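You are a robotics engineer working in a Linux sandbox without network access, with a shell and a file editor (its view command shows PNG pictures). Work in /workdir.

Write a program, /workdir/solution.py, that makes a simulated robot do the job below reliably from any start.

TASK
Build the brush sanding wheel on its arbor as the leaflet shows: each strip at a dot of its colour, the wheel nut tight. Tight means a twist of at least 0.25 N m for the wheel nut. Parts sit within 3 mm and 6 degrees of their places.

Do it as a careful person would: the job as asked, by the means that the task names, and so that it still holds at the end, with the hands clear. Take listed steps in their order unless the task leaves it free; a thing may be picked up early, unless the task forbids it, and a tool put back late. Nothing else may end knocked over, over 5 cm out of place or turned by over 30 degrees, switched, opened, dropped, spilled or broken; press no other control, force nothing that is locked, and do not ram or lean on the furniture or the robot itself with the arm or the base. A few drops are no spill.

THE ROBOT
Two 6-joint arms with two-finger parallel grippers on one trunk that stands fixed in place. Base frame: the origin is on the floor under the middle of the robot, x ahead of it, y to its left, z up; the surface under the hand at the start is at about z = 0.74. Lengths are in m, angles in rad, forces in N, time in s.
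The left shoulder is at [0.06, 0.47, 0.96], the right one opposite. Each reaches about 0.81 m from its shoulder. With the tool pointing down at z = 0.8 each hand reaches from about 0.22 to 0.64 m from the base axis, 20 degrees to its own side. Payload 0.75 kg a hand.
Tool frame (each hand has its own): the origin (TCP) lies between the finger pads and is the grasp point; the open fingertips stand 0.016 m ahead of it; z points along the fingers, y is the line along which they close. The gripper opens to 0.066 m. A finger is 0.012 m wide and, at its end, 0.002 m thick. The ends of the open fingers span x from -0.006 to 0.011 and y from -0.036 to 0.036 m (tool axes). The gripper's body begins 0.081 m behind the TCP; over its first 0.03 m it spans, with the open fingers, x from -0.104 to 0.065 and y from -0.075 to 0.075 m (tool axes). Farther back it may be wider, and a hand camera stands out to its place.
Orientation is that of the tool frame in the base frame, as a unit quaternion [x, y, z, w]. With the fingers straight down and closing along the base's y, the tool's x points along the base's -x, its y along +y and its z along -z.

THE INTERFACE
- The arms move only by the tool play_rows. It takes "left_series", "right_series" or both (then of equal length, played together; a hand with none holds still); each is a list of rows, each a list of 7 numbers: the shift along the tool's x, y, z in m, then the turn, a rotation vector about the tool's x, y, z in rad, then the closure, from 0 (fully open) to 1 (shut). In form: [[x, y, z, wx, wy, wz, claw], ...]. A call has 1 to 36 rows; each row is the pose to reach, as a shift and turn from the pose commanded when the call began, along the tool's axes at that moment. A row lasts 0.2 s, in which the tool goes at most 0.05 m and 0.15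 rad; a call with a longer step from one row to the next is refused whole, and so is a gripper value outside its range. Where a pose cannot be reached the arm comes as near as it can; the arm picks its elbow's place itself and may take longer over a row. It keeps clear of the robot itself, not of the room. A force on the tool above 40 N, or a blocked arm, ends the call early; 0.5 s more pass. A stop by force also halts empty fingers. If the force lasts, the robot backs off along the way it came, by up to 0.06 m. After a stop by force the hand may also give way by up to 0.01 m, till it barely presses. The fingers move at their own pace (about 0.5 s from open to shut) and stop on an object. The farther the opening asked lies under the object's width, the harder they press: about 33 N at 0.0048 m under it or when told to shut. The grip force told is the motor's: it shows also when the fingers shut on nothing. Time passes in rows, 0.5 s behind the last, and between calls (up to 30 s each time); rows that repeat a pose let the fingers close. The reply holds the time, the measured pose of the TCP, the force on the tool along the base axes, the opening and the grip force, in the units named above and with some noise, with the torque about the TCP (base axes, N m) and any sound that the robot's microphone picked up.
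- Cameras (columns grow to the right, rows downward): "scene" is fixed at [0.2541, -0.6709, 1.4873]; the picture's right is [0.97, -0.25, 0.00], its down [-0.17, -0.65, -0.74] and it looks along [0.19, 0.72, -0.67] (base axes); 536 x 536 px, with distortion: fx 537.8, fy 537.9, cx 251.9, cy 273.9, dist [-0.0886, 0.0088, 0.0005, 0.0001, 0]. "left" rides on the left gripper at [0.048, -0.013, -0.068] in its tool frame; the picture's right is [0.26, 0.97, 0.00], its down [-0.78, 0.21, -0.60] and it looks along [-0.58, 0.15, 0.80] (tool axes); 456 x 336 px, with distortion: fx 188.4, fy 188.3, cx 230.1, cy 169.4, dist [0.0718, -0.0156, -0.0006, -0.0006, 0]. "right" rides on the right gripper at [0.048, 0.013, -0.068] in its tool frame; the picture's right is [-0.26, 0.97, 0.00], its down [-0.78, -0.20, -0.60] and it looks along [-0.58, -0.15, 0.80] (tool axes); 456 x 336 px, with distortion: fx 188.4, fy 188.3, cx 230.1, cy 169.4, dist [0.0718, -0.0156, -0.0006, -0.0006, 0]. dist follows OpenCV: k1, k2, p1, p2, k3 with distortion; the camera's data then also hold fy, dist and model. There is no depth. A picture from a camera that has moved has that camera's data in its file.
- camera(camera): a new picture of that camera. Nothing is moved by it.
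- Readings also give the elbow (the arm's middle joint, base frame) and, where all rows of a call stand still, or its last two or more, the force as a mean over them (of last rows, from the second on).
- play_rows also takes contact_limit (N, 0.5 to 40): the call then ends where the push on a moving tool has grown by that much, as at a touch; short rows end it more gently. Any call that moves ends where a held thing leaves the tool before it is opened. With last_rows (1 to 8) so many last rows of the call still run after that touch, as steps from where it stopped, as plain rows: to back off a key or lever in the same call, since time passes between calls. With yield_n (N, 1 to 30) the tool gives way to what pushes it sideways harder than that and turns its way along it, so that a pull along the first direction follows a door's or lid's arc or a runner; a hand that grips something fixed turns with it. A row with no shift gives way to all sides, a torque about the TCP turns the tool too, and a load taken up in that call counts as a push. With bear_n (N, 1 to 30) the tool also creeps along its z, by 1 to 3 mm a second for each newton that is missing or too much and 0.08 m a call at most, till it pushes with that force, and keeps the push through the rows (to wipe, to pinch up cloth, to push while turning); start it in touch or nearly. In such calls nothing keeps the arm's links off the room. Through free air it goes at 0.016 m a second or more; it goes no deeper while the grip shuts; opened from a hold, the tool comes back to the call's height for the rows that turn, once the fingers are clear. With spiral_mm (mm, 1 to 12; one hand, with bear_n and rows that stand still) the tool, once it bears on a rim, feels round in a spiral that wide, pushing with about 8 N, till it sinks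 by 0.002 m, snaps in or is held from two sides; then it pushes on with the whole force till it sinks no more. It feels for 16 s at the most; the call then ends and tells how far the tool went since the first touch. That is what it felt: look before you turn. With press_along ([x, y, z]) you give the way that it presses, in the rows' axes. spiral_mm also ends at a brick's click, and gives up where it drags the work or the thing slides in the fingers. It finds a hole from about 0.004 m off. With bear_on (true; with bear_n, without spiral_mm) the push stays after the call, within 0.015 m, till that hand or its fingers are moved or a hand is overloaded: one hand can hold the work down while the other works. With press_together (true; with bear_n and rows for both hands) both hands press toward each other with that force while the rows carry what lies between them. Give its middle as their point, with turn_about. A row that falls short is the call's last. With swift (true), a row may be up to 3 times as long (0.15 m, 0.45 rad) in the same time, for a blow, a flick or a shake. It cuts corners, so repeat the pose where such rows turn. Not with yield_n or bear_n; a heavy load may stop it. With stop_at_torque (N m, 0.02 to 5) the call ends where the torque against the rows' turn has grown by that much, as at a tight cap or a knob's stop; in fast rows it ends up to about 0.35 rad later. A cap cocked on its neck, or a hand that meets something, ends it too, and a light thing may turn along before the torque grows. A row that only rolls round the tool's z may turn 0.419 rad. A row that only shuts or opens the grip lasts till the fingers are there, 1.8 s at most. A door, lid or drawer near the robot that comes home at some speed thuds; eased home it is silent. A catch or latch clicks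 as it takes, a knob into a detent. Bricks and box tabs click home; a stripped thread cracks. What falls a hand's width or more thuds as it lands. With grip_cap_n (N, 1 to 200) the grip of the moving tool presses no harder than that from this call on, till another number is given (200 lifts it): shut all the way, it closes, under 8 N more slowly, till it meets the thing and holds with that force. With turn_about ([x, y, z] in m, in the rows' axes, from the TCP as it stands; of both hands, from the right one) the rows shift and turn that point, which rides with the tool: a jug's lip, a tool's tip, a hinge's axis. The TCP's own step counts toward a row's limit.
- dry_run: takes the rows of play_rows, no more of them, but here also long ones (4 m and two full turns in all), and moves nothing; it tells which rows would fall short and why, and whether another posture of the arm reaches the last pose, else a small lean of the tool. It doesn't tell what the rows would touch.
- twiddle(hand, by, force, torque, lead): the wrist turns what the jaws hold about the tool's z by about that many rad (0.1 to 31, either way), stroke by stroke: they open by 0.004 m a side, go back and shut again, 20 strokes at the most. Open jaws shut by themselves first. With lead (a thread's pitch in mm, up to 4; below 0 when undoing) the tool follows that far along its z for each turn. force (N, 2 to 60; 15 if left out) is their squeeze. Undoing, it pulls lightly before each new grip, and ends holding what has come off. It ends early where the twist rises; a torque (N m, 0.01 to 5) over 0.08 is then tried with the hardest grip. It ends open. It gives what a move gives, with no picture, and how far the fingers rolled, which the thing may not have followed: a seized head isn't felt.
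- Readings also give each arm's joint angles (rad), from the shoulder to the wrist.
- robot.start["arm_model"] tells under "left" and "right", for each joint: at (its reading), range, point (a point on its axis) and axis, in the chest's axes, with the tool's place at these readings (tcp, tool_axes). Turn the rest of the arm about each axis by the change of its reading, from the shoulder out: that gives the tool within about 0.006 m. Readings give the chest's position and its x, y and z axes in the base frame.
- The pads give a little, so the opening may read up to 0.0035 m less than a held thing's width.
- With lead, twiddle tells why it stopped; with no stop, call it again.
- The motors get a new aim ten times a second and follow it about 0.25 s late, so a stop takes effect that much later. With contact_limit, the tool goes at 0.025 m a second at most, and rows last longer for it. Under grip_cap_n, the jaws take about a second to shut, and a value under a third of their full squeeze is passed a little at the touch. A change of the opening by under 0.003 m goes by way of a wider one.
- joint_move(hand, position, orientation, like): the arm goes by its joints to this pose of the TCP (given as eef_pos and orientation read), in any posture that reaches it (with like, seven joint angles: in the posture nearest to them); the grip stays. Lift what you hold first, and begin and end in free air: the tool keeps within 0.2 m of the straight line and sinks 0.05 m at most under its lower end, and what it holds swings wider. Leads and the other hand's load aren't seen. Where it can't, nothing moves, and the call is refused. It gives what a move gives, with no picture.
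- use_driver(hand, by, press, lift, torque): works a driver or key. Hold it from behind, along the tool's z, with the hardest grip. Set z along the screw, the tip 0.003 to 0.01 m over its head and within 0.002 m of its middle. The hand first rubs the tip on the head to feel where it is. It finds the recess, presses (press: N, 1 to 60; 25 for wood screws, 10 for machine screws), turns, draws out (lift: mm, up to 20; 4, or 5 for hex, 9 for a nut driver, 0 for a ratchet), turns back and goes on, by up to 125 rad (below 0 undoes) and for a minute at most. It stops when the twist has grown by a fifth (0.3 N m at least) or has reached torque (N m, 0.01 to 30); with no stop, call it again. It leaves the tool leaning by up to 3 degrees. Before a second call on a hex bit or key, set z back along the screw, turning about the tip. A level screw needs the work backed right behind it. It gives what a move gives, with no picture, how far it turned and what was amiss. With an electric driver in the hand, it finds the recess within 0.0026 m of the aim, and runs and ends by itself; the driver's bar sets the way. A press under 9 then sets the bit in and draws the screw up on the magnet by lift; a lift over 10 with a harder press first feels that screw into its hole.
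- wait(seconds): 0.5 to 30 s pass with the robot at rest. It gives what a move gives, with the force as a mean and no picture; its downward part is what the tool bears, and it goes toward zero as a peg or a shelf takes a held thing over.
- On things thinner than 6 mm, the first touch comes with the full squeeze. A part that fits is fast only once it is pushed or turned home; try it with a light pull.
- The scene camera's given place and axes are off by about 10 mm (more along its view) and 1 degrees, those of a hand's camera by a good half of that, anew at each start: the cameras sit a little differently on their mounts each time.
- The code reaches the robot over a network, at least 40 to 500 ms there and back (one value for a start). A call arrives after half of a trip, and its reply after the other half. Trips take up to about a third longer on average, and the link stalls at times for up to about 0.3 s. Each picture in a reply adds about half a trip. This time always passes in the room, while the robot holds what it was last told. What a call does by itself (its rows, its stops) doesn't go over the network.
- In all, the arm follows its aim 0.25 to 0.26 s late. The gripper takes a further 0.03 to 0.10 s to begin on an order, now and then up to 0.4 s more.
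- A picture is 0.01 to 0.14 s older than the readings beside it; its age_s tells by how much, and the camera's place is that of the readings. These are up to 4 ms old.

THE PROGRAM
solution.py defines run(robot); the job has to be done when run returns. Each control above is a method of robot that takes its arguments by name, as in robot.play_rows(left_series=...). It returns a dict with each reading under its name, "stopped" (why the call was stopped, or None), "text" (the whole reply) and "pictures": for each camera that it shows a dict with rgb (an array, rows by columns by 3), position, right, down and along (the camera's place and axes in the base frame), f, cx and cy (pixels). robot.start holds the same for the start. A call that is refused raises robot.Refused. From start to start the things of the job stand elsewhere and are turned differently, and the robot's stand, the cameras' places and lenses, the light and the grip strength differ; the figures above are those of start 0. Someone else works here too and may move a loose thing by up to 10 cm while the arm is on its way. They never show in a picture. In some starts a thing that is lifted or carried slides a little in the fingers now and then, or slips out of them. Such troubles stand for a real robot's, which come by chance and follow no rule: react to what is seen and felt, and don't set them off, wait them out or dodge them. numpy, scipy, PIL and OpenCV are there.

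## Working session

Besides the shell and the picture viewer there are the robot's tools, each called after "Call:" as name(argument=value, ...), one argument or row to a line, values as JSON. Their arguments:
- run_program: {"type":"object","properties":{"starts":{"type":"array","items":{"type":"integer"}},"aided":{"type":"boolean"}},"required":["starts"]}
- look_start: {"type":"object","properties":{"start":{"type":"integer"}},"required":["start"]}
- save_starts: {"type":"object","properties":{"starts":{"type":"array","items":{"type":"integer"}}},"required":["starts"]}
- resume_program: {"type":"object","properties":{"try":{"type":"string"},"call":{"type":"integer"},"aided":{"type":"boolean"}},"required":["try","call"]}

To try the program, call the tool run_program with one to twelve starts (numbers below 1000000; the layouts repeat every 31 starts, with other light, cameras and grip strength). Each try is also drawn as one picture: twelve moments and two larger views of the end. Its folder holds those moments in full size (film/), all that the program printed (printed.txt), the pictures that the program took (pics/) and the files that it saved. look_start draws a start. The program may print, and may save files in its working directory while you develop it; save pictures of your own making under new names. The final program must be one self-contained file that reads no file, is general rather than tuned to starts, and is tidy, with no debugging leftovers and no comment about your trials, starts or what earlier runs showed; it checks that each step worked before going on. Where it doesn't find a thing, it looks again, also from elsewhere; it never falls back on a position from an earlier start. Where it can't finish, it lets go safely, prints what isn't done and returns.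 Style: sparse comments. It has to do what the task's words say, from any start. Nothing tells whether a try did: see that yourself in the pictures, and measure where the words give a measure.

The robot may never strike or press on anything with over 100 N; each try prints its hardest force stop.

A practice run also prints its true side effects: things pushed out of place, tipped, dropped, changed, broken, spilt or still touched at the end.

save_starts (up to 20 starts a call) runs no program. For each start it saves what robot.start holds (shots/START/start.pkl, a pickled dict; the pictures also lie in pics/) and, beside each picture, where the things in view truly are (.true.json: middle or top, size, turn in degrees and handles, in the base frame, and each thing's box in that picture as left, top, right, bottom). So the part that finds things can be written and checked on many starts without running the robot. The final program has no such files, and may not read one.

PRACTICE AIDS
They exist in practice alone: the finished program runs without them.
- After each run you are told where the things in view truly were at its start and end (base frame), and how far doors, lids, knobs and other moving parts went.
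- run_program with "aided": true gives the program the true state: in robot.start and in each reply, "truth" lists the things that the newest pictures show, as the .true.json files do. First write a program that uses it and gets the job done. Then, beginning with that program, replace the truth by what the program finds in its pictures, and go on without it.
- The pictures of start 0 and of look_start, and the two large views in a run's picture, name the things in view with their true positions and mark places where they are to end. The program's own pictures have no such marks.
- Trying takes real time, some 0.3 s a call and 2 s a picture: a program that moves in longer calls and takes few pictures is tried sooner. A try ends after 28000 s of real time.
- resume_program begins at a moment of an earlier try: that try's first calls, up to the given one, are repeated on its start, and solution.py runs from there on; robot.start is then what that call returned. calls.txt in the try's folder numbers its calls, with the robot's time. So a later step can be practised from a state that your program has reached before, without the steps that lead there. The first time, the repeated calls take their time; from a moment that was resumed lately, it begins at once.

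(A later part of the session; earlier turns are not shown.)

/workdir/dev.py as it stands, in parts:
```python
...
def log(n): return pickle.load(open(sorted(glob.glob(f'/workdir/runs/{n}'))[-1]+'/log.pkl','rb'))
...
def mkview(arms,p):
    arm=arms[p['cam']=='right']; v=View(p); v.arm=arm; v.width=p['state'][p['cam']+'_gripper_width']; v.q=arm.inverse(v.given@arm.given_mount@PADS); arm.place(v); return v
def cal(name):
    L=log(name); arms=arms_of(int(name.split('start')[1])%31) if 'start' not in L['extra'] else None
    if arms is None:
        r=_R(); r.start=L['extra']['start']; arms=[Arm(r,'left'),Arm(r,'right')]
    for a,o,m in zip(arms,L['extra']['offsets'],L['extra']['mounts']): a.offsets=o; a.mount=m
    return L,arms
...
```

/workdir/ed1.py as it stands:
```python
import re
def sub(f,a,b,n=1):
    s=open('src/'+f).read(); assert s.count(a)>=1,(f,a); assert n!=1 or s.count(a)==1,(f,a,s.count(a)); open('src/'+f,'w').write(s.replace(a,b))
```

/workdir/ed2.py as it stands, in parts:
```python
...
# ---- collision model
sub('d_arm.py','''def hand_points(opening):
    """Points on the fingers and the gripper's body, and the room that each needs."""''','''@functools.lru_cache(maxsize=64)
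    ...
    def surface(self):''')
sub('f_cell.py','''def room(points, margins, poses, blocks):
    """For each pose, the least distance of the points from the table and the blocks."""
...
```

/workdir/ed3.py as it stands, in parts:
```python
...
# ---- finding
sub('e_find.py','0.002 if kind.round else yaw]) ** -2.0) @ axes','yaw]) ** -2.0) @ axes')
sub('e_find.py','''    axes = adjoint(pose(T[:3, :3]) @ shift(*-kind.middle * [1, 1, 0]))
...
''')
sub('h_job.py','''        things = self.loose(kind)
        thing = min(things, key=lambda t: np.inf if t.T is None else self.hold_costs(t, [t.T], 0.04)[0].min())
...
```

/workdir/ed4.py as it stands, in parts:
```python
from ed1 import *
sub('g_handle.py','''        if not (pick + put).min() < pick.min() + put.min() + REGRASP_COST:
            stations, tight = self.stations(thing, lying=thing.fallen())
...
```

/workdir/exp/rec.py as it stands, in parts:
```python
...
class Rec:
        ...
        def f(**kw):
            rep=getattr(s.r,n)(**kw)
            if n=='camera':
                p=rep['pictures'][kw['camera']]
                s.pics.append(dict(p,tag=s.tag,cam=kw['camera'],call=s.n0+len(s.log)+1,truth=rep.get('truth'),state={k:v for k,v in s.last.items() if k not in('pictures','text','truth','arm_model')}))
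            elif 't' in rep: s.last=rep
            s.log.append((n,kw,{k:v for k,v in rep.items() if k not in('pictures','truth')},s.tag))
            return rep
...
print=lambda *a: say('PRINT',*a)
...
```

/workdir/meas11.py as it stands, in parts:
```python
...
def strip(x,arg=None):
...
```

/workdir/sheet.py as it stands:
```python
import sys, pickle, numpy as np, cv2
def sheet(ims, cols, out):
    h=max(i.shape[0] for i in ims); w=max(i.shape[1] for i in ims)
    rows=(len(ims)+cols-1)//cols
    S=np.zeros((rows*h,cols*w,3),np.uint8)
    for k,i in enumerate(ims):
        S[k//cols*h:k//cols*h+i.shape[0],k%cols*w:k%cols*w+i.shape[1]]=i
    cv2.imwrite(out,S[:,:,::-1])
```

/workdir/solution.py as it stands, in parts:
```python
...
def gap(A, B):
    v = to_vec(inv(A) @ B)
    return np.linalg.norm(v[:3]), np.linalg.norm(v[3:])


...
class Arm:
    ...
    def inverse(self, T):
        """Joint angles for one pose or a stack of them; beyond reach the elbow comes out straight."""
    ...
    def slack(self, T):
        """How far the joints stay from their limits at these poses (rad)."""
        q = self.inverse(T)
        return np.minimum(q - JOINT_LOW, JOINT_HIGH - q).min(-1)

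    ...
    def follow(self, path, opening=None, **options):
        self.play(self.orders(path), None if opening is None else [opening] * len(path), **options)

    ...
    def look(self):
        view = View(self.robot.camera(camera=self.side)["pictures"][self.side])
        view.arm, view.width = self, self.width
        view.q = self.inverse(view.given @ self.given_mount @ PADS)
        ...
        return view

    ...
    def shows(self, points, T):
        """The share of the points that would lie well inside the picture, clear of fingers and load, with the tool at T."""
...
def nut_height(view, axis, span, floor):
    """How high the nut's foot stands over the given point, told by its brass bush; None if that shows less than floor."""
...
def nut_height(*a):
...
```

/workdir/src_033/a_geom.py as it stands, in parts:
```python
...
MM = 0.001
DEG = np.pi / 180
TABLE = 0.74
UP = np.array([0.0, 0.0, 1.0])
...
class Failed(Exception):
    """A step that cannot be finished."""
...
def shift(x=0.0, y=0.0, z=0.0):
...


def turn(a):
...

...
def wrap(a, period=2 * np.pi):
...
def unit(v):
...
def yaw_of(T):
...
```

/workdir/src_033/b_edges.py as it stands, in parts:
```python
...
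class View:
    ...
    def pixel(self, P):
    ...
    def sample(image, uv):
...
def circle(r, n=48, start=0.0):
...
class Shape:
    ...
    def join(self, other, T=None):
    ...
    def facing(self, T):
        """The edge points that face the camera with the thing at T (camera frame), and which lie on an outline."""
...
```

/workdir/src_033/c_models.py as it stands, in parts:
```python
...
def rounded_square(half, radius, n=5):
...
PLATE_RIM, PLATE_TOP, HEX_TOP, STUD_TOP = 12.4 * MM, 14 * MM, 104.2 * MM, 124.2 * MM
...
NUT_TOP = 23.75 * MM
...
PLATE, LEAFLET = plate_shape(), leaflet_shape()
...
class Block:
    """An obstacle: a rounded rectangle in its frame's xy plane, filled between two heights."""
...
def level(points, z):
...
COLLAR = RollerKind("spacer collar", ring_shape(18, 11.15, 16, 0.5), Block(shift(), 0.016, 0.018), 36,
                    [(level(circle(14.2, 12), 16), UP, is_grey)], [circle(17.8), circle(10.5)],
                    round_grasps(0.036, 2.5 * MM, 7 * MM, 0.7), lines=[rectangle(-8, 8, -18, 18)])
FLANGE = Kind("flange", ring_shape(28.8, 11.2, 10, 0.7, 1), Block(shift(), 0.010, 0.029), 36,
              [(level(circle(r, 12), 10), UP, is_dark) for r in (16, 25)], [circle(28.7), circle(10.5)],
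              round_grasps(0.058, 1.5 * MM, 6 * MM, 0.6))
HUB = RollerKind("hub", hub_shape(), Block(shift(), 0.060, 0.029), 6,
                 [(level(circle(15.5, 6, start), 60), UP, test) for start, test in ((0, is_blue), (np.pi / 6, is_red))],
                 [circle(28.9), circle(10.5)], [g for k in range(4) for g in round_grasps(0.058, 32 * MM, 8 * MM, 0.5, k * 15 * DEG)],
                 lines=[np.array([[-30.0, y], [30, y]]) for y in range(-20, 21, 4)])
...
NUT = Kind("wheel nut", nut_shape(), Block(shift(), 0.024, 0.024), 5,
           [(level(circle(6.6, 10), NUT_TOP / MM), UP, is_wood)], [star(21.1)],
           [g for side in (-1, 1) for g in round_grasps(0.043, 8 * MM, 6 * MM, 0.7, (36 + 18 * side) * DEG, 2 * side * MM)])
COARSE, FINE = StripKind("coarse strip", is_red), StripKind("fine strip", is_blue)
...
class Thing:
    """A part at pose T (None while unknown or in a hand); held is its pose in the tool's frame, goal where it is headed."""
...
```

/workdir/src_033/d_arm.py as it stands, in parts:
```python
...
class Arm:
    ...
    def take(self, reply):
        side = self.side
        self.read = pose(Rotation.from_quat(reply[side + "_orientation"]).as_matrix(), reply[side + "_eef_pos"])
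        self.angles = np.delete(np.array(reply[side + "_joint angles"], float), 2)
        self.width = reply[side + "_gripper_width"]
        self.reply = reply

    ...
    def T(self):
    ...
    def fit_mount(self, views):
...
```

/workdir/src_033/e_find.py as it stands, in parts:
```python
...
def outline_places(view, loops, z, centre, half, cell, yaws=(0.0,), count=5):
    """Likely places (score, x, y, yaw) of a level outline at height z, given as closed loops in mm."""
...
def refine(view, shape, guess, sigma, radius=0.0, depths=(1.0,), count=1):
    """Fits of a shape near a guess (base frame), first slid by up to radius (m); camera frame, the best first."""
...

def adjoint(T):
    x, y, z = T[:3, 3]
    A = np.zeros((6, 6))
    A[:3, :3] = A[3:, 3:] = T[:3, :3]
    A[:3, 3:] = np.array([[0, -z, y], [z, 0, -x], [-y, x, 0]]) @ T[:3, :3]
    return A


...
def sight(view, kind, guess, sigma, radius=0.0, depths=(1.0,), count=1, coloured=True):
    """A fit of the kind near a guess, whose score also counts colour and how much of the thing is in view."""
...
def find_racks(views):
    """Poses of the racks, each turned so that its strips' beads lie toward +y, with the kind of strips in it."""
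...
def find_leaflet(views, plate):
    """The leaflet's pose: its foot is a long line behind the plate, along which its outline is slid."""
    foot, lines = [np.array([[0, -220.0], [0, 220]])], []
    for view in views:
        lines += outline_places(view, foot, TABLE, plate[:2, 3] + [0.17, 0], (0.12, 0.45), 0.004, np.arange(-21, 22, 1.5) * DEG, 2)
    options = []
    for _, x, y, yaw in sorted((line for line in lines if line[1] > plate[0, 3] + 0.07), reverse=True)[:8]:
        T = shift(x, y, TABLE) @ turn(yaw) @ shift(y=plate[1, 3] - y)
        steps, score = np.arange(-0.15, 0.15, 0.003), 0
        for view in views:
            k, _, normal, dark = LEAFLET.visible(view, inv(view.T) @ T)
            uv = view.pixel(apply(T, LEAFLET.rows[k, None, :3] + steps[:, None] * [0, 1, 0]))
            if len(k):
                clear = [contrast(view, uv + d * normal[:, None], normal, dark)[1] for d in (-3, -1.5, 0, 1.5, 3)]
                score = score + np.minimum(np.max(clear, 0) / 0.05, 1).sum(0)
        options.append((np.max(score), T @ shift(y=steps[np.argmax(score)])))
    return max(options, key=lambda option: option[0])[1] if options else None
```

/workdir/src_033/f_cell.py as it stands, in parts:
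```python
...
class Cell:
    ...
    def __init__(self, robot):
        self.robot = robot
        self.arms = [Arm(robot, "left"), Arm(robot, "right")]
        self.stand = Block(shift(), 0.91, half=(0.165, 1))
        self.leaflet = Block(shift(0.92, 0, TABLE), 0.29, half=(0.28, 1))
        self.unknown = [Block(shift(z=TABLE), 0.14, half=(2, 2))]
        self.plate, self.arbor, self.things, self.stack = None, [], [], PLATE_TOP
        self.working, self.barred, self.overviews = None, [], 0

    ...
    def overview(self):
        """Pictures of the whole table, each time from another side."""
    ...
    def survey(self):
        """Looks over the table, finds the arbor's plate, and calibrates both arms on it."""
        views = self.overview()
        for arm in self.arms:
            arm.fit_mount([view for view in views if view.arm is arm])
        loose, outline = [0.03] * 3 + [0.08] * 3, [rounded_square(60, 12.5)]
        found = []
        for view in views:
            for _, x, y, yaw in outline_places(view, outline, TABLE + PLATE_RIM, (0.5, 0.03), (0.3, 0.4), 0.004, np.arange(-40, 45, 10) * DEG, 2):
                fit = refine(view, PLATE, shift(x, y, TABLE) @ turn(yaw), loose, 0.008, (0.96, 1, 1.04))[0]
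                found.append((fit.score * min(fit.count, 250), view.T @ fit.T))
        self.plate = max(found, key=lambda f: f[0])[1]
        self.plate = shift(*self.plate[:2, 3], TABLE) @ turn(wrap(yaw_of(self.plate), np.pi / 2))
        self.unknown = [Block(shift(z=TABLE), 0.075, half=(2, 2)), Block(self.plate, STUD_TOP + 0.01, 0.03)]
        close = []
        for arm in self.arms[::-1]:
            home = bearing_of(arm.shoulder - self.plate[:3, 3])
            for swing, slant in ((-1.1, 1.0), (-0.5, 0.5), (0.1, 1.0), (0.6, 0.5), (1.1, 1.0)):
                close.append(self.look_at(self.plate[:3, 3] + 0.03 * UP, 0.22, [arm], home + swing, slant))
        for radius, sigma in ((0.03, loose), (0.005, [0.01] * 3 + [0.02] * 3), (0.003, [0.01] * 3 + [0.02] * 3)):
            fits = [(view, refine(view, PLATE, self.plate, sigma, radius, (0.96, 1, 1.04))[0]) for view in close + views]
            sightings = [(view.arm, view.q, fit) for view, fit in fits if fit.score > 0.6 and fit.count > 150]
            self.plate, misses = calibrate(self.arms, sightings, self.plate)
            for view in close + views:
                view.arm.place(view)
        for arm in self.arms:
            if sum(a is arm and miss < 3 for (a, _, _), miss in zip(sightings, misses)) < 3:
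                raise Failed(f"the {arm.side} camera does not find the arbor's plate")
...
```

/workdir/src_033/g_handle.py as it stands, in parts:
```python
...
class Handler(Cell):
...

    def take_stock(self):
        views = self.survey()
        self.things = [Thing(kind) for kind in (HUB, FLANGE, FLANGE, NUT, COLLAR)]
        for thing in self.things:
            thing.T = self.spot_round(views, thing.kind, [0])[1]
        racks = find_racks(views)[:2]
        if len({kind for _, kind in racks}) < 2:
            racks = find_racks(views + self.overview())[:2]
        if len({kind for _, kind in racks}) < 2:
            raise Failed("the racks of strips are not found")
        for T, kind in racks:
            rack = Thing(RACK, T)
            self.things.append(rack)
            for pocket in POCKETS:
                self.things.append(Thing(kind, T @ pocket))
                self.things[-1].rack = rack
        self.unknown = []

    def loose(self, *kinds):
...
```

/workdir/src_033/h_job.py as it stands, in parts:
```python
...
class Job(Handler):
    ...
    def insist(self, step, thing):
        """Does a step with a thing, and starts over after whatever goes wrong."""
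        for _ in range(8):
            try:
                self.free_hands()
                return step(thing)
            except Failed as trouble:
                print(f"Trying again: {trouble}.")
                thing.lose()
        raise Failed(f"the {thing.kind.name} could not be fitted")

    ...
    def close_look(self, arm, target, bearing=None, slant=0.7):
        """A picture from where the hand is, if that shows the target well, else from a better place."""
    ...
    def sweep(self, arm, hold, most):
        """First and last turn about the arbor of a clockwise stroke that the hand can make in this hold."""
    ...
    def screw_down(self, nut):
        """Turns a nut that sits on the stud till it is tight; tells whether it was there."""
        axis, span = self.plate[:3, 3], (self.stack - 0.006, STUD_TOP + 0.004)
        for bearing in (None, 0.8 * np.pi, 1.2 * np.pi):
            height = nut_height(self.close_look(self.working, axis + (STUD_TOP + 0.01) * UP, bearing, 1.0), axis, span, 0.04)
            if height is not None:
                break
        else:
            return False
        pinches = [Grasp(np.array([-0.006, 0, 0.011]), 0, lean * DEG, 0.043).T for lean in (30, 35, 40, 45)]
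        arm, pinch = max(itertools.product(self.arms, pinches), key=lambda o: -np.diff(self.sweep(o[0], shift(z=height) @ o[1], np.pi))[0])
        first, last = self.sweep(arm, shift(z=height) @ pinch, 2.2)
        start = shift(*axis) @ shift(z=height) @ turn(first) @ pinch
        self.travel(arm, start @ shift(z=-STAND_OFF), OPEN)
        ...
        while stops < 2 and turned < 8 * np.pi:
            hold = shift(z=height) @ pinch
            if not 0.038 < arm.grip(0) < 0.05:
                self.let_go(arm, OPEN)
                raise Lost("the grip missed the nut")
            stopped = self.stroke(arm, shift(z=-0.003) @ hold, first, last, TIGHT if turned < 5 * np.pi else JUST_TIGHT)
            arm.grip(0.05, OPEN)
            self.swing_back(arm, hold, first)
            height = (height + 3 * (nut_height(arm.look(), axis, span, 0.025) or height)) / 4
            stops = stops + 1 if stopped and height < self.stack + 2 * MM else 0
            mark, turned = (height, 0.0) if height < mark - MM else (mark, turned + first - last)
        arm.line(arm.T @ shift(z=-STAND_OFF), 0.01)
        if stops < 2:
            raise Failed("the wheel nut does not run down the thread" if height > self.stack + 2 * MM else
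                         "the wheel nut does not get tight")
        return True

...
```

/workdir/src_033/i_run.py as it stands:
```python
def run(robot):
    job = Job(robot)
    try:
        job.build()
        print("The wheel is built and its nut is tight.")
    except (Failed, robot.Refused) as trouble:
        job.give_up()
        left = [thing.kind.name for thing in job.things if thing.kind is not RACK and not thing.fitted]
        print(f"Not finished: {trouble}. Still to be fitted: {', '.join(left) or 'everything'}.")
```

```bash
cd /workdir && cat > m38.py <<'E'
from dev import *
ims=[]
for s in (45,8,9,11,18,23,25,37,38,41,43,44):
    L,arms=cal(f'033_start{s}'); plate=L['extra']['plate']; axis=plate[:3,3]; sc=[]
    P=[p for p in L['pics'] if p['tag']=='screw_down']
    for i,p in enumerate(P):
        view=mkview(arms,p); span=(0.104,STUD_TOP+0.004)
        rgb = view.soft / view.white
        yellow = ((rgb[..., :2].min(2) - rgb[..., 2]) / (rgb.sum(2) + 0.3)).astype(np.float32)
        side = unit(np.cross(UP, axis - view.T[:3, 3]))
        places = np.array([d * side + h * UP for d in np.arange(-3, 3.1, 0.5) * MM for h in np.arange(*span, 0.25 * MM)])
        bush, knob = (view.sample(yellow, view.pixel(axis + places[:, None] + level(circle(r * MM, 24), NUT_TOP))) for r in (6.5, 13))
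        score = bush.mean(1) - np.abs(knob).mean(1); k=score.argmax()
        sc.append((round(float(score[k])*1000),round(places[k,2]*1000,1)))
        if (s==45 and i in (0,3,5,12)) or (s==8 and i in(0,3)):
            u,v=view.pixel(axis+places[k]+NUT_TOP*UP).astype(int); ims.append(cv2.resize(p['rgb'][max(v-60,0):max(v-60,0)+120,u-75:u+75],None,fx=2,fy=2))
    print(s,view.white.round(),[a for a,b in sc]); 
    if s==45: print([float(b) for a,b in sc])
cv2.imwrite('v/a.png',np.vstack([np.hstack(ims[:3]),np.hstack(ims[3:])])[...,::-1])
E
python3 m38.py
```

```text
45 [141. 132. 122.] [99, 12, 24, 19, 17, 30, 11, 23, 21, 21, 28, 18, 17, 19, 28, 20, 19, 25, 25, 11]
[120.3, 119.3, 118.8, 118.3, 117.8, 117.2, 116.5, 116.0, 115.5, 114.5, 114.2, 113.5, 113.0, 112.5, 112.0, 111.2, 110.8, 110.0, 109.8, 109.8]
8 [126. 125. 119.] [107, 88, 87, 86, 85, 86, 90, 90, 90, 89, 84, 87, 90, 89, 92, 85, 93, 87, 89, 88]
9 [133. 132. 134.] [114, 61, 55, 57, 57, 63, 60, 55, 59, 62, 60, 60, 60, 59, 55, 60, 62, 60, 64, 61]
11 [150. 147. 145.] [107, 76, 80, 82, 81, 80, 84, 86, 87, 80, 82, 82, 84, 85, 88, 90, 88, 83, 77]
18 [138. 124. 107.] [88, 30, 42, 46, 46, 48, 51, 53, 49, 49, 52, 50, 52, 54, 51, 58, 52, 56, 54, 55]
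23 [130. 126. 118.] [104, 51, 52, 56, 49, 54, 51, 52, 50, 52, 49, 56, 52, 47, 53, 52, 53, 50, 53, 48, 50, 50, 56, 55, 58]
25 [140. 139. 136.] [80, 81, 82, 81, 83, 81, 82, 84, 90, 82, 86, 91, 82, 85, 90, 92, 89, 90, 81, 95]
37 [119. 115. 108.] [79, 47, 52, 48, 46, 46, 42, 47, 50, 49, 44, 49, 48, 47, 48, 49, 45, 44, 38, 46]
38 [134. 126. 116.] [82, 52, 55, 59, 60, 59, 58, 58, 61, 61, 58, 63, 56, 60, 57, 63, 63, 53, 56, 60]
41 [110. 108. 107.] [105, 77, 69, 78, 74, 69, 74, 71, 79, 71, 77, 75, 75, 68, 71, 73, 81, 77, 81]
43 [117. 114. 106.] [100, 62, 68, 62, 64, 61, 59, 63, 68, 63, 60, 63, 63, 66, 64, 62, 71, 71, 62]
44 [127. 125. 127.] [65, 62, 57, 67, 64, 61, 56, 61, 60, 64, 64, 65, 60, 66, 67, 61, 62, 71, 61]
```

View /workdir/v/a.png

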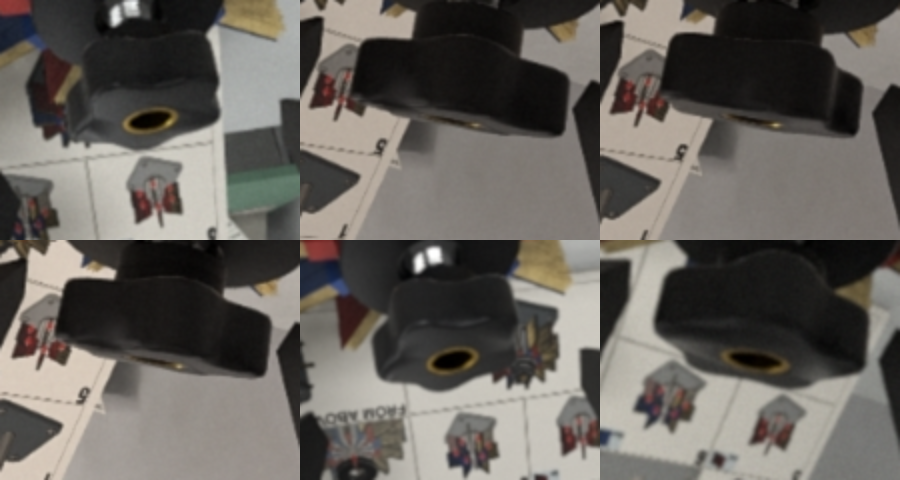

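```bash
cd /workdir && python3 - <<'E'
from ed1 import sub
sub('h_job.py',"""            height = (height + 3 * (nut_height(arm.look(), axis, span, 0.025) or height)) / 4
""","""            seen = nut_height(arm.look(), axis, (height - 0.006, height + 0.005), 0.01)
            height = (height + 3 * (seen or height)) / 4
""")
sub('h_job.py',"""        axis, span = self.plate[:3, 3], (self.stack - 0.006, STUD_TOP + 0.004)
        for bearing in (None, 0.8 * np.pi, 1.2 * np.pi):
            height = nut_height(self.close_look(self.working, axis + (STUD_TOP + 0.01) * UP, bearing, 1.0), axis, span, 0.04)
""","""        axis = self.plate[:3, 3]
        for bearing in (None, 0.8 * np.pi, 1.2 * np.pi):
            view = self.close_look(self.working, axis + (STUD_TOP + 0.01) * UP, bearing, 1.0)
            height = nut_height(view, axis, (self.stack - 0.006, STUD_TOP + 0.004), 0.04)
""")
E
cat src/b_edges.py; python3 build.py; python3 - <<'E'
import ast,re,collections
s=open('/workdir/solution.py').read(); t=ast.parse(s)
names=collections.Counter(re.findall(r'[A-Za-z_]\w*',s))
for n in ast.walk(t):
    if isinstance(n,(ast.FunctionDef,ast.ClassDef)) and names[n.name]<2: print('unused def',n.name)
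    if isinstance(n,ast.Name) and isinstance(n.ctx,ast.Store) and names[n.id]<2: print('unused name',n.id,n.lineno)
    if isinstance(n,ast.Attribute) and isinstance(n.ctx,ast.Store) and not any(isinstance(m,ast.Attribute) and isinstance(m.ctx,ast.Load) and m.attr==n.attr for m in ast.walk(t)): print('unused attr',n.attr,n.lineno)
    if isinstance(n,ast.FunctionDef):
        loads={m.id for m in ast.walk(n) if isinstance(m,ast.Name) and isinstance(m.ctx,ast.Load)}
        for m in ast.walk(n):
            if isinstance(m,ast.Name) and isinstance(m.ctx,ast.Store) and m.id not in loads and m.id!='_': print('unused local',n.name,m.id)
        for a in n.args.args:
            if a.arg not in loads: print('unused arg',n.name,a.arg)
print(max(map(len,s.split('\n'))),sum(len(l)>130 for l in s.split('\n')),len(s.split('\n')))
E
```

```text
# ---------------------------------------------------------------- pictures and edge fitting

class View:
    """An undistorted picture with its gradients."""

    def __init__(self, picture):
        self.f = np.array([picture["f"], picture.get("fy", picture["f"])], float)
        self.c = np.array([picture["cx"], picture["cy"]], float)
        K = np.array([[self.f[0], 0, self.c[0]], [0, self.f[1], self.c[1]], [0, 0, 1]])
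        raw = np.asarray(picture["rgb"], np.float32)
        h, w = raw.shape[:2]
        dist = np.array(picture.get("dist", np.zeros(5)), float)
        mx, my = cv2.initUndistortRectifyMap(K, dist, None, K, (w, h), cv2.CV_32FC1)
        rgb = cv2.remap(raw, mx, my, cv2.INTER_CUBIC, borderMode=cv2.BORDER_REPLICATE).clip(0, 255)
        self.valid = ((mx > 2) & (mx < w - 3) & (my > 2) & (my < h - 3)).astype(np.float32)
        self.soft = cv2.GaussianBlur(rgb, (0, 0), 0.6)
        self.gx = cv2.Scharr(self.soft, -1, 1, 0, scale=1 / 32)
        self.gy = cv2.Scharr(self.soft, -1, 0, 1, scale=1 / 32)
        few = self.soft[::4, ::4].reshape(-1, 3)
        self.white = few[np.argsort(few.sum(1))[len(few) * 6 // 10:len(few) * 9 // 10]].mean(0) + 1
        axes = np.array([picture["right"], picture["down"], picture["along"]], float).T
        self.given = pose(Rotation.from_matrix(axes).as_matrix(), picture["position"])
        self.T = self.given
        self.blockers = []

    def project(self, P):
        return P[..., :2] / np.maximum(P[..., 2:], 1e-3) * self.f + self.c

    def pixel(self, P):
        return self.project(apply(inv(self.T), P))

    def on_plane(self, uv, z):
        n = (np.asarray(uv, float) - self.c) / self.f
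        d = np.concatenate([n, np.ones_like(n[..., :1])], -1) @ self.T[:3, :3].T
        return self.T[:3, 3] + d * ((z - self.T[2, 3]) / np.minimum(d[..., 2:], -1e-6))

    @staticmethod
    def sample(image, uv):
        uv = np.asarray(uv, np.float32)
        if uv.size == 0:
            return np.zeros(uv.shape[:-1] + image.shape[2:], np.float32)
        grid = uv if uv.ndim == 3 else uv[None]
        out = cv2.remap(image, grid[..., 0], grid[..., 1], cv2.INTER_LINEAR)
        return out if uv.ndim == 3 else out[0]

    def sees(self, P):
        """Which points (camera frame) lie in the picture and behind no blocker."""
        ok = (P[:, 2] > 0.012) & (self.sample(self.valid, self.project(P)) > 0.99)
        for T, solids in self.blockers:
            ok &= ~hidden(apply(inv(T), P), inv(T)[:3, 3], solids, 1.0 * MM)
        return ok

    def free(self):
        """Mask of the pixels that no blocker covers."""
        h, w = self.valid.shape
        v, u = np.mgrid[1:h:3, 1:w:3]
        rays = np.c_[(np.c_[u.ravel(), v.ravel()] - self.c) / self.f, np.ones(u.size)]
        mask = cv2.erode(self.sees(rays * 0.3).reshape(u.shape).astype(np.float32), np.ones((3, 3)))
        return cv2.resize(mask, (w, h), interpolation=cv2.INTER_NEAREST)


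def hull(points):
    return np.unique(ConvexHull(points).equations.round(7), axis=0)


def hidden(P, eye, solids, margin=-0.25 * MM):
    out = np.zeros(len(P), bool)
    for planes in solids:
        at_point = P @ planes[:, :3].T + planes[:, 3] - margin
        slope = planes[:, :3] @ eye + planes[:, 3] - margin - at_point
        t = -at_point / np.where(np.abs(slope) < 1e-12, 1e-12, slope)
        enter = np.where(slope < 0, t, 0).max(1).clip(0, None)
        leave = np.where(slope >= 0, t, 1).min(1).clip(None, 1)
        out |= enter < leave
    return out


def circle(r, n=48, start=0.0):
    a = start + np.arange(n) * 2 * np.pi / n
    return r * np.c_[np.cos(a), np.sin(a)]


def rectangle(x0, x1, y0, y1):
    return np.array([[x0, y0], [x1, y0], [x1, y1], [x0, y1]], float)


class Shape:
    """Points along a thing's edges, and convex solids that hide them. Built in mm, kept in m."""

    def __init__(self, spacing):
        self.spacing = spacing
        self.rows = np.zeros((0, 16))
        self.solids = []

    def edge(self, a, b, n1, n2, smooth=False, dark=0, weight=1.0, inner=False):
        """smooth: seen only as an outline. dark: darker than what lies behind it. inner: a mark on the second face."""
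        a, b = np.array(a, float), np.array(b, float)
        length = np.linalg.norm(b - a)
        n = max(1, int(round(length / self.spacing - 0.01)))
        P = a + (b - a) * ((np.arange(n) + 0.5) / n)[:, None]
        rest = np.r_[(b - a) / length, n1, n2, smooth, dark, weight, inner]
        self.rows = np.r_[self.rows, np.c_[P * MM, np.tile(rest, (n, 1))]]

    def solid(self, outline, z0, z1):
        self.solids.append(hull(np.r_[np.c_[outline, np.full(len(outline), z0)],
                                      np.c_[outline, np.full(len(outline), z1)]] * MM))

    def prism(self, outline, z0, z1, parts="tbs", solid=True, **style):
        """Edges of an upright prism: t(op), b(ottom), s(ides). A clockwise outline is a hole."""
        ahead = np.roll(outline, -1, 0)
        side = unit(np.c_[(ahead - outline)[:, ::-1] * [1, -1], np.zeros(len(outline))])
        for i, (a, b) in enumerate(zip(outline, ahead)):
            if "t" in parts:
                self.edge([*a, z1], [*b, z1], side[i], UP, **style)
            if "b" in parts:
                self.edge([*a, z0], [*b, z0], side[i], -UP, **style)
            if "s" in parts:
                self.edge([*a, z0], [*a, z1], side[i - 1], side[i], smooth=side[i - 1] @ side[i] > 0.85, **style)
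        if solid:
            self.solid(outline, z0, z1)
        return self

    def join(self, other, T=None):
        T = np.eye(4) if T is None else T
        rows = other.rows.copy()
        rows[:, :3] = apply(T, rows[:, :3])
        for k in (3, 6, 9):
            rows[:, k:k + 3] = rows[:, k:k + 3] @ T[:3, :3].T
        self.rows = np.r_[self.rows, rows]
        self.solids = self.solids + [planes @ inv(T) for planes in other.solids]
        return self

    def facing(self, T):
        """The edge points that face the camera with the thing at T (camera frame), and which lie on an outline."""
        r = self.rows
        to_eye = unit(inv(T)[:3, 3] - r[:, :3])
        a, b = (to_eye * r[:, 6:9]).sum(1), (to_eye * r[:, 9:12]).sum(1)
        outline = a * b < 0
        return np.flatnonzero(np.select([r[:, 12] > 0, r[:, 15] > 0], [outline, b > 0.2], np.maximum(a, b) > 0)), outline

    def visible(self, view, T):
        """Index, pixel, outward normal and darkness of the edge points that are seen."""
        r, (k, outline) = self.rows, self.facing(T)
        k = k[view.sees(apply(T, r[k, :3]))]
        k = k[~hidden(r[k, :3], inv(T)[:3, 3], self.solids)]
        uv = view.project(apply(T, r[k, :3]))
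        along = unit(view.project(apply(T, r[k, :3] + 1e-4 * r[k, 3:6])) - uv)
        normal = along[:, ::-1] * [1, -1]
        out = view.project(apply(T, r[k, :3] + 1e-4 * (r[k, 6:9] + r[k, 9:12]))) - uv
        normal *= np.where((out * normal).sum(1) < 0, -1, 1)[:, None]
        return k, uv, normal, r[k, 13] * outline[k]


def contrast(view, uv, normal, dark):
    """Edge strength across the normals at pixels uv (points by places by 2): raw, and relative to the brightness."""
    gx, gy = view.sample(view.gx, uv), view.sample(view.gy, uv)
    nx, ny = normal[:, 0, None, None].astype(np.float32), normal[:, 1, None, None].astype(np.float32)
    across, along = gx * nx + gy * ny, gy * nx - gx * ny
    raw = np.sqrt((across ** 2).sum(2))
    clean = np.maximum(raw - np.sqrt((along ** 2).sum(2)), 0) * (across.sum(2) * dark[:, None] >= 0)
    return raw, clean / (view.sample(view.soft, uv).sum(2) / 3 + 40) * view.sample(view.valid, uv)


def match_edges(view, uv, normal, dark, reach):
    """Offset along each normal to the nearest clear edge, and how clear it is (0 to 1)."""
    s = np.arange(-reach - 0.5, reach + 0.51, 0.5)
    raw, clear = contrast(view, uv[:, None] + s[:, None] * normal[:, None], normal, dark)
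    peak = (raw[:, 1:-1] >= raw[:, :-2]) & (raw[:, 1:-1] > raw[:, 2:])
    clear = np.clip((clear[:, 1:-1] - 0.012) / 0.1, 0, None) * peak
    j = (np.sqrt(np.minimum(clear, 2)) * np.exp(-(s[1:-1] / reach) ** 2)).argmax(1)
    i = np.arange(len(uv))
    a, b, c = raw[i, j], raw[i, j + 1], raw[i, j + 2]
    fine = np.clip(0.5 * (a - c) / np.minimum(a - 2 * b + c, -1e-6), -0.5, 0.5)
    return s[j + 1] + 0.5 * fine, np.minimum(clear[i, j], 1)


def pixel_jacobian(view, T, P, normal):
    C = apply(T, P)
    nf = normal * view.f / C[:, 2:]
    a = np.c_[nf, -(nf * C[:, :2]).sum(1) / C[:, 2]] @ T[:3, :3]
    return np.c_[a, np.cross(P, a)]


class Fit:
    """A thing's pose in the camera frame, with its information matrix and the share of its edges found."""

    def __init__(self, T, info=None, score=0.0, count=0):
        self.T, self.info, self.score, self.count = T, info, score, count


def fit_edges(view, shape, T, prior, sigma, reaches):
    """Refines T. prior and sigma (6 numbers, thing's axes, or an information matrix) hold it."""
    sigma = np.asarray(sigma, float)
    held = sigma if sigma.ndim == 2 else np.diag(sigma ** -2)
    result = Fit(T, np.zeros((6, 6)))
    for reach in reaches:
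        k, uv, normal, dark = shape.visible(view, T)
        if len(k) < 6:
            return result
        offset, clear = match_edges(view, uv, normal, dark, reach)
        P, goal = shape.rows[k, :3], (uv * normal).sum(1) + offset
        weight = clear * shape.rows[k, 14] / max(0.8, 0.4 * reach) ** 2
        limit = max(1.1, 1.1 * reach - 0.6)
        for _ in range(3):
            error = goal - (view.project(apply(T, P)) * normal).sum(1)
            w = weight * np.clip(1 - (error / limit) ** 2, 0, None) ** 2
            J = pixel_jacobian(view, T, P, normal)
            info = (J.T * w) @ J
            T = T @ to_pose(np.linalg.solve(info + held, J.T @ (w * error) + held @ to_vec(inv(T) @ prior)))
        good = (np.abs(error) < 0.9) * np.minimum(3 * clear, 1)
        result = Fit(T, info, np.average(good, weights=shape.rows[k, 14]), len(k))
    return result


def slide(view, shape, T, radius, count, most=120):
    """The best few shifts of the thing across the line of sight within radius pixels, as poses."""
    k, uv, normal, dark = shape.visible(view, T)
    if len(k) < 10:
        return []
    pick = np.linspace(0, len(k) - 1, min(most, len(k))).astype(int)
    step = max(1.0, radius / 14)
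    s = np.arange(-int(radius / step), int(radius / step) + 1) * step
    moves = np.array([(a, b) for a in s for b in s if np.hypot(a, b) <= radius + 1e-6])
    clear = contrast(view, uv[pick, None] + moves, normal[pick], dark[pick])[1]
    score = np.average(np.minimum(clear / 0.1, 1), axis=0, weights=shape.rows[k[pick], 14])
    score = score * (1 - 0.15 * (moves ** 2).sum(1) / max(radius, 1) ** 2)
    depth, best = apply(T, shape.rows[k, :3])[:, 2].mean(), []
    while len(best) < count and score.max() > 0:
        move = moves[score.argmax()]
        score[np.linalg.norm(moves - move, axis=1) < 4] = 0
        best.append(shift(*(move / view.f * depth)) @ T)
    return best
unused arg ups self
unused arg let_go self
unused arg check_hold self
unused arg lift_out self
unused arg sunk self
unused arg see_wheel self
unused arg is_caught self
unused arg screw_down nut
unused attr angles 708
146 10 2032
```

```bash
cd /workdir && python3 - <<'E'
from ed1 import sub
s=open('src/b_edges.py').read()
a=s.index('    def join(self'); b=s.index('    def facing(')
open('src/b_edges.py','w').write(s[:a]+s[b:])
sub('d_arm.py','''        self.angles = np.delete(np.array(reply[side + "_joint angles"], float), 2)
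''','')
E
grep -n "\.join\|\.angles" src/*.py exp/rec.py; cat > m39.py <<'E'
import glob,re,collections
import numpy as np
for d in sorted(glob.glob('runs/019*')+glob.glob('runs/020*')+glob.glob('runs/021*')+glob.glob('runs/033*')):
    ev=[]; kind=None
    for l in open(d+'/out.txt'):
        s=l.strip()
        m=re.match(r'>pick \w+ (.*?) g\(',s)
        if m: kind=m[1]
        m=re.match(r'held#\d+ \d+ best (\S+) \[(.*)\]',s)
        if m:
            v=np.array(m[2].split(),float)
            if np.linalg.norm(v[:3])>4.5 : ev.append(f'{kind.split()[-1]}:{np.linalg.norm(v[:3]):.0f}')
        if s.startswith('PRINT') and ('slipped' in s or 'not where' in s): ev.append(('SLIP ' if 'slipped' in s else 'MOVED ')+s.split('the ')[1].split(' is ')[0].split(' slipped')[0])
    if ev: print(d[5:],*ev[:14])
E
python3 m39.py
```

```text
src/d_arm.py:99:        self.take(self.robot.joint_move(hand=self.side, position=C[:3, 3].tolist(),
src/i_run.py:9:        print(f"Not finished: {trouble}. Still to be fitted: {', '.join(left) or 'everything'}.")
exp/rec.py:4:def say(*a): _out.write(' '.join(map(str,a))+'\n')
exp/rec.py:59:    if isinstance(v,tuple): return '('+' '.join(map(_short,v))+')'
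019_start15 MOVED flange
019_start9 MOVED wheel nut MOVED wheel nut MOVED wheel nut MOVED wheel nut MOVED wheel nut MOVED wheel nut MOVED wheel nut MOVED wheel nut
020_start18 SLIP spacer collar
020_start20 MOVED flange
020_start21 MOVED flange
020_start28 MOVED fine strip
021_start0 strip:7
021_start1 MOVED flange
021_start13 SLIP hub SLIP hub
021_start23 MOVED spacer collar MOVED coarse strip
021_start24 strip:6
021_start25 hub:6 strip:5 strip:7 strip:6 MOVED fine strip MOVED fine strip MOVED fine strip strip:8
021_start28 MOVED flange strip:8 strip:5
021_start3 strip:7 strip:7
021_start30 MOVED hub strip:6 strip:8 strip:5 strip:6
021_start4 strip:6 strip:5 strip:5
021_start5 strip:5 strip:6 strip:5
033_start18 strip:8 strip:5
033_start25 strip:5 strip:6 strip:11 SLIP flange
033_start38 strip:6 strip:6 strip:6
033_start41 strip:7
033_start45 strip:5 MOVED flange
033_start9 MOVED flange
```

```bash
cd /workdir && python3 - <<'E'
from ed1 import sub
sub('g_handle.py','''    def take_stock(self):
        views = self.survey()
        self.things = [Thing(kind) for kind in (HUB, FLANGE, FLANGE, NUT, COLLAR)]
''','''    def take_stock(self):
        for tries_left in (2, 1, 0):
            try:
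                return self.list_things(self.survey())
            except Failed as trouble:
                if not tries_left:
                    raise
                print(f"Looking again: {trouble}.")

    def list_things(self, views):
        self.things = [Thing(kind) for kind in (HUB, FLANGE, FLANGE, NUT, COLLAR)]
''')
sub('g_handle.py','''        if len({kind for _, kind in racks}) < 2:
            racks = find_racks(views + self.overview())[:2]
''','')
sub('f_cell.py','''        self.unknown = [Block(shift(z=TABLE), 0.14, half=(2, 2))]
        self.plate, self.arbor, self.things, self.stack = None, [], [], PLATE_TOP
''','''        self.plate, self.arbor, self.things, self.unknown, self.stack = None, [], [], [], PLATE_TOP
''')
sub('f_cell.py','''        views = self.overview()
        for arm in self.arms:
            arm.fit_mount(''','''        self.arbor, self.things, self.unknown = [], [], [Block(shift(z=TABLE), 0.14, half=(2, 2))]
        for arm in self.arms:
            arm.offsets = np.zeros(6)
        views = self.overview()
        for arm in self.arms:
            arm.fit_mount(''')
sub('f_cell.py','''        loose, outline = [0.03] * 3 + [0.08] * 3, [rounded_square(60, 12.5)]
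        found = []
        for view in views:
            for _, x, y, yaw in outline_places(view, outline, TABLE + PLATE_RIM, (0.5, 0.03), (0.3, 0.4), 0.004, np.arange(-40, 45, 10) * DEG, 2):
                fit = refine(view, PLATE, shift(x, y, TABLE) @ turn(yaw), loose, 0.008, (0.96, 1, 1.04))[0]
                found.append((fit.score * min(fit.count, 250), view.T @ fit.T))
        self.plate = max(found, key=lambda f: f[0])[1]
        self.plate = shift(*self.plate[:2, 3], TABLE) @ turn(wrap(yaw_of(self.plate), np.pi / 2))
''','''        self.plate = find_plate(views)
''')
sub('f_cell.py','''((0.03, loose), (0.005''','''((0.03, [0.03] * 3 + [0.08] * 3), (0.005''')
sub('e_find.py','''def adjoint(T):''','''def find_plate(views):
    """A rough pose of the arbor's plate."""
    outline, yaws, found = [rounded_square(60, 12.5)], np.arange(-40, 45, 10) * DEG, []
    for view in views:
        for _, x, y, yaw in outline_places(view, outline, TABLE + PLATE_RIM, (0.5, 0.03), (0.3, 0.4), 0.004, yaws, 2):
            fit = refine(view, PLATE, shift(x, y, TABLE) @ turn(yaw), [0.03] * 3 + [0.08] * 3, 0.008, (0.96, 1, 1.04))[0]
            found.append((fit.score * min(fit.count, 250), view.T @ fit.T))
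    if not found:
        raise Failed("the arbor's plate is not found")
    T = max(found, key=lambda f: f[0])[1]
    return shift(*T[:2, 3], TABLE) @ turn(wrap(yaw_of(T), np.pi / 2))


def adjoint(T):''')
sub('i_run.py','except (Failed, robot.Refused) as trouble:','except Exception as trouble:')
sub('h_job.py','''            except Failed as trouble:
                print(f"Trying again''','''            except (Failed, self.robot.Refused) as trouble:
                print(f"Trying again''')
E
python3 build.py; awk 'length>130{print FILENAME":"FNR": "$0}' src/*.py; python3 - <<'E'
from dev import *
import collections
for d in sorted(glob.glob('runs/033*')):
    L=log(d.split('/')[-1]); print(round(yaw_of(L['extra']['plate'])/DEG,1),end=' ')
for s in range(31):
    try:
        T=json.load(open(glob.glob(f'shots/{s}/pics/*scene*.true.json')[0]))
        T=T if isinstance(T,list) else T.get('things',T)
        print([ (t['name'],t.get('yaw')) for t in T if 'arbor' in t['name'] or 'plate' in t['name']],end='')
    except Exception as e: print(s,e)
E
```

```text
src/c_models.py:272:                  [circle(28.9), circle(10.5)], [g for k in range(4) for g in round_grasps(0.058, 32 * MM, 8 * MM, 0.5, k * 15 * DEG)],
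src/e_find.py:333:         lines += outline_places(view, foot, TABLE, plate[:2, 3] + [0.17, 0], (0.12, 0.45), 0.004, np.arange(-21, 22, 1.5) * DEG, 2)
src/f_cell.py:134:         for radius, sigma in ((0.03, [0.03] * 3 + [0.08] * 3), (0.005, [0.01] * 3 + [0.02] * 3), (0.003, [0.01] * 3 + [0.02] * 3)):
src/f_cell.py:145:         self.arbor += [Block(self.plate @ shift(x, y), PLATE_TOP + 0.008, 0.008) for x in (-0.045, 0.045) for y in (-0.045, 0.045)]
src/g_handle.py:129:         """The next move: its cost, arm and grasp, the turn at the pick, where the thing goes, and the goal's number if it is one."""
src/g_handle.py:161:         near = sorted((other for other in self.loose(COLLAR, FLANGE, HUB, NUT, COARSE, FINE) if other is not thing and other.T is not None),
src/g_handle.py:228:                 fit = sight(view, kind, shift(z=-drop) @ swung @ turn(yaw), sigma, 0.002 if edge_on else 0.005, count=2, coloured=False)
src/h_job.py:124:         move = max(moves, key=lambda M: min(arm.shows(top, M @ tool), 0.85) - 5 * np.linalg.norm(M[:3, 3]) - (arm.slack(M @ tool) < 0.03))
src/h_job.py:233:         arm.follow(list(arm.inverse(np.array([axis @ shift(z=-sink * t) @ turn(first + (last - first) * t) @ hold for t in turns]))),
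src/h_job.py:280:         arm, pinch = max(itertools.product(self.arms, pinches), key=lambda o: -np.diff(self.sweep(o[0], shift(z=height) @ o[1], np.pi))[0])
-0.5 -0.7 0.5 -0.6 -0.4 -0.4 -0.1 0.2 -0.1 -0.1 0.2 -0.9 [][][][][][][][][][][][][][][][][][][][][][][][][][][][][][][]
```

```bash
cd /workdir && python3 - <<'E'
from ed1 import sub
sub('c_models.py',"""[circle(28.9), circle(10.5)], [g for k in range(4)""","""[circle(28.9), circle(10.5)],
                 [g for k in range(4)""")
sub('e_find.py',"""    foot, lines = [np.array([[0, -220.0], [0, 220]])], []""","""    foot, yaws, lines = [np.array([[0, -220.0], [0, 220]])], np.arange(-21, 22, 1.5) * DEG, []""")
sub('e_find.py',"0.004, np.arange(-21, 22, 1.5) * DEG, 2)","0.004, yaws, 2)")
sub('f_cell.py',"""        for radius, sigma in ((0.03, [0.03] * 3 + [0.08] * 3), (0.005, [0.01] * 3 + [0.02] * 3), (0.003, [0.01] * 3 + [0.02] * 3)):
""","""        for radius, across, angle in ((0.03, 0.03, 0.08), (0.005, 0.01, 0.02), (0.003, 0.01, 0.02)):
            sigma = [across] * 3 + [angle] * 3
""")
sub('f_cell.py',"""        self.arbor += [Block(self.plate @ shift(x, y), PLATE_TOP + 0.008, 0.008) for x in (-0.045, 0.045) for y in (-0.045, 0.045)]
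""","""        self.arbor += [Block(self.plate @ shift(*bolt), PLATE_TOP + 0.008, 0.008)
                       for bolt in itertools.product((-0.045, 0.045), repeat=2)]
""")
sub('g_handle.py','''"""The next move: its cost, arm and grasp, the turn at the pick, where the thing goes, and the goal's number if it is one."""''','''"""The next move: cost, arm, grasp, turn at the pick, where the thing goes, and which goal that is, if any."""''')
sub('g_handle.py',"""        near = sorted((other for other in self.loose(COLLAR, FLANGE, HUB, NUT, COARSE, FINE) if other is not thing and other.T is not None),
                      key=lambda other: gap(other.T, thing.T)[0])[:5]
""","""        parts = [part for part in self.loose(COLLAR, FLANGE, HUB, NUT, COARSE, FINE) if part is not thing and part.T is not None]
        near = sorted(parts, key=lambda part: gap(part.T, thing.T)[0])[:5]
""")
sub('g_handle.py',"""                fit = sight(view, kind, shift(z=-drop) @ swung @ turn(yaw), sigma, 0.002 if edge_on else 0.005, count=2, coloured=False)
""","""                guess = shift(z=-drop) @ swung @ turn(yaw)
                fit = sight(view, kind, guess, sigma, 0.002 if edge_on else 0.005, count=2, coloured=False)
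""")
sub('h_job.py',"""        move = max(moves, key=lambda M: min(arm.shows(top, M @ tool), 0.85) - 5 * np.linalg.norm(M[:3, 3]) - (arm.slack(M @ tool) < 0.03))
""","""        move = max(moves, key=lambda M: min(arm.shows(top, M @ tool), 0.85) - 5 * np.linalg.norm(M[:3, 3]) -
                   (arm.slack(M @ tool) < 0.03))
""")
sub('h_job.py',"""        arm.follow(list(arm.inverse(np.array([axis @ shift(z=-sink * t) @ turn(first + (last - first) * t) @ hold for t in turns]))),
                   **options)
""","""        poses = np.array([axis @ shift(z=-sink * t) @ turn(first + (last - first) * t) @ hold for t in turns])
        arm.follow(list(arm.inverse(poses)), **options)
""")
sub('h_job.py',"""        arm, pinch = max(itertools.product(self.arms, pinches), key=lambda o: -np.diff(self.sweep(o[0], shift(z=height) @ o[1], np.pi))[0])
""","""        arm, pinch = max(itertools.product(self.arms, pinches),
                         key=lambda pair: np.subtract(*self.sweep(pair[0], shift(z=height) @ pair[1], np.pi)))
""")
E
python3 build.py; python3 -c "
import runpy; G=runpy.run_path('solution.py'); print(G['run'])"; grep -n "open(\|truth\|pickle" solution.py; rm -rf src_034; cp -r src src_034
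```

```text
<function run at 0x7f9b53b92660>
```

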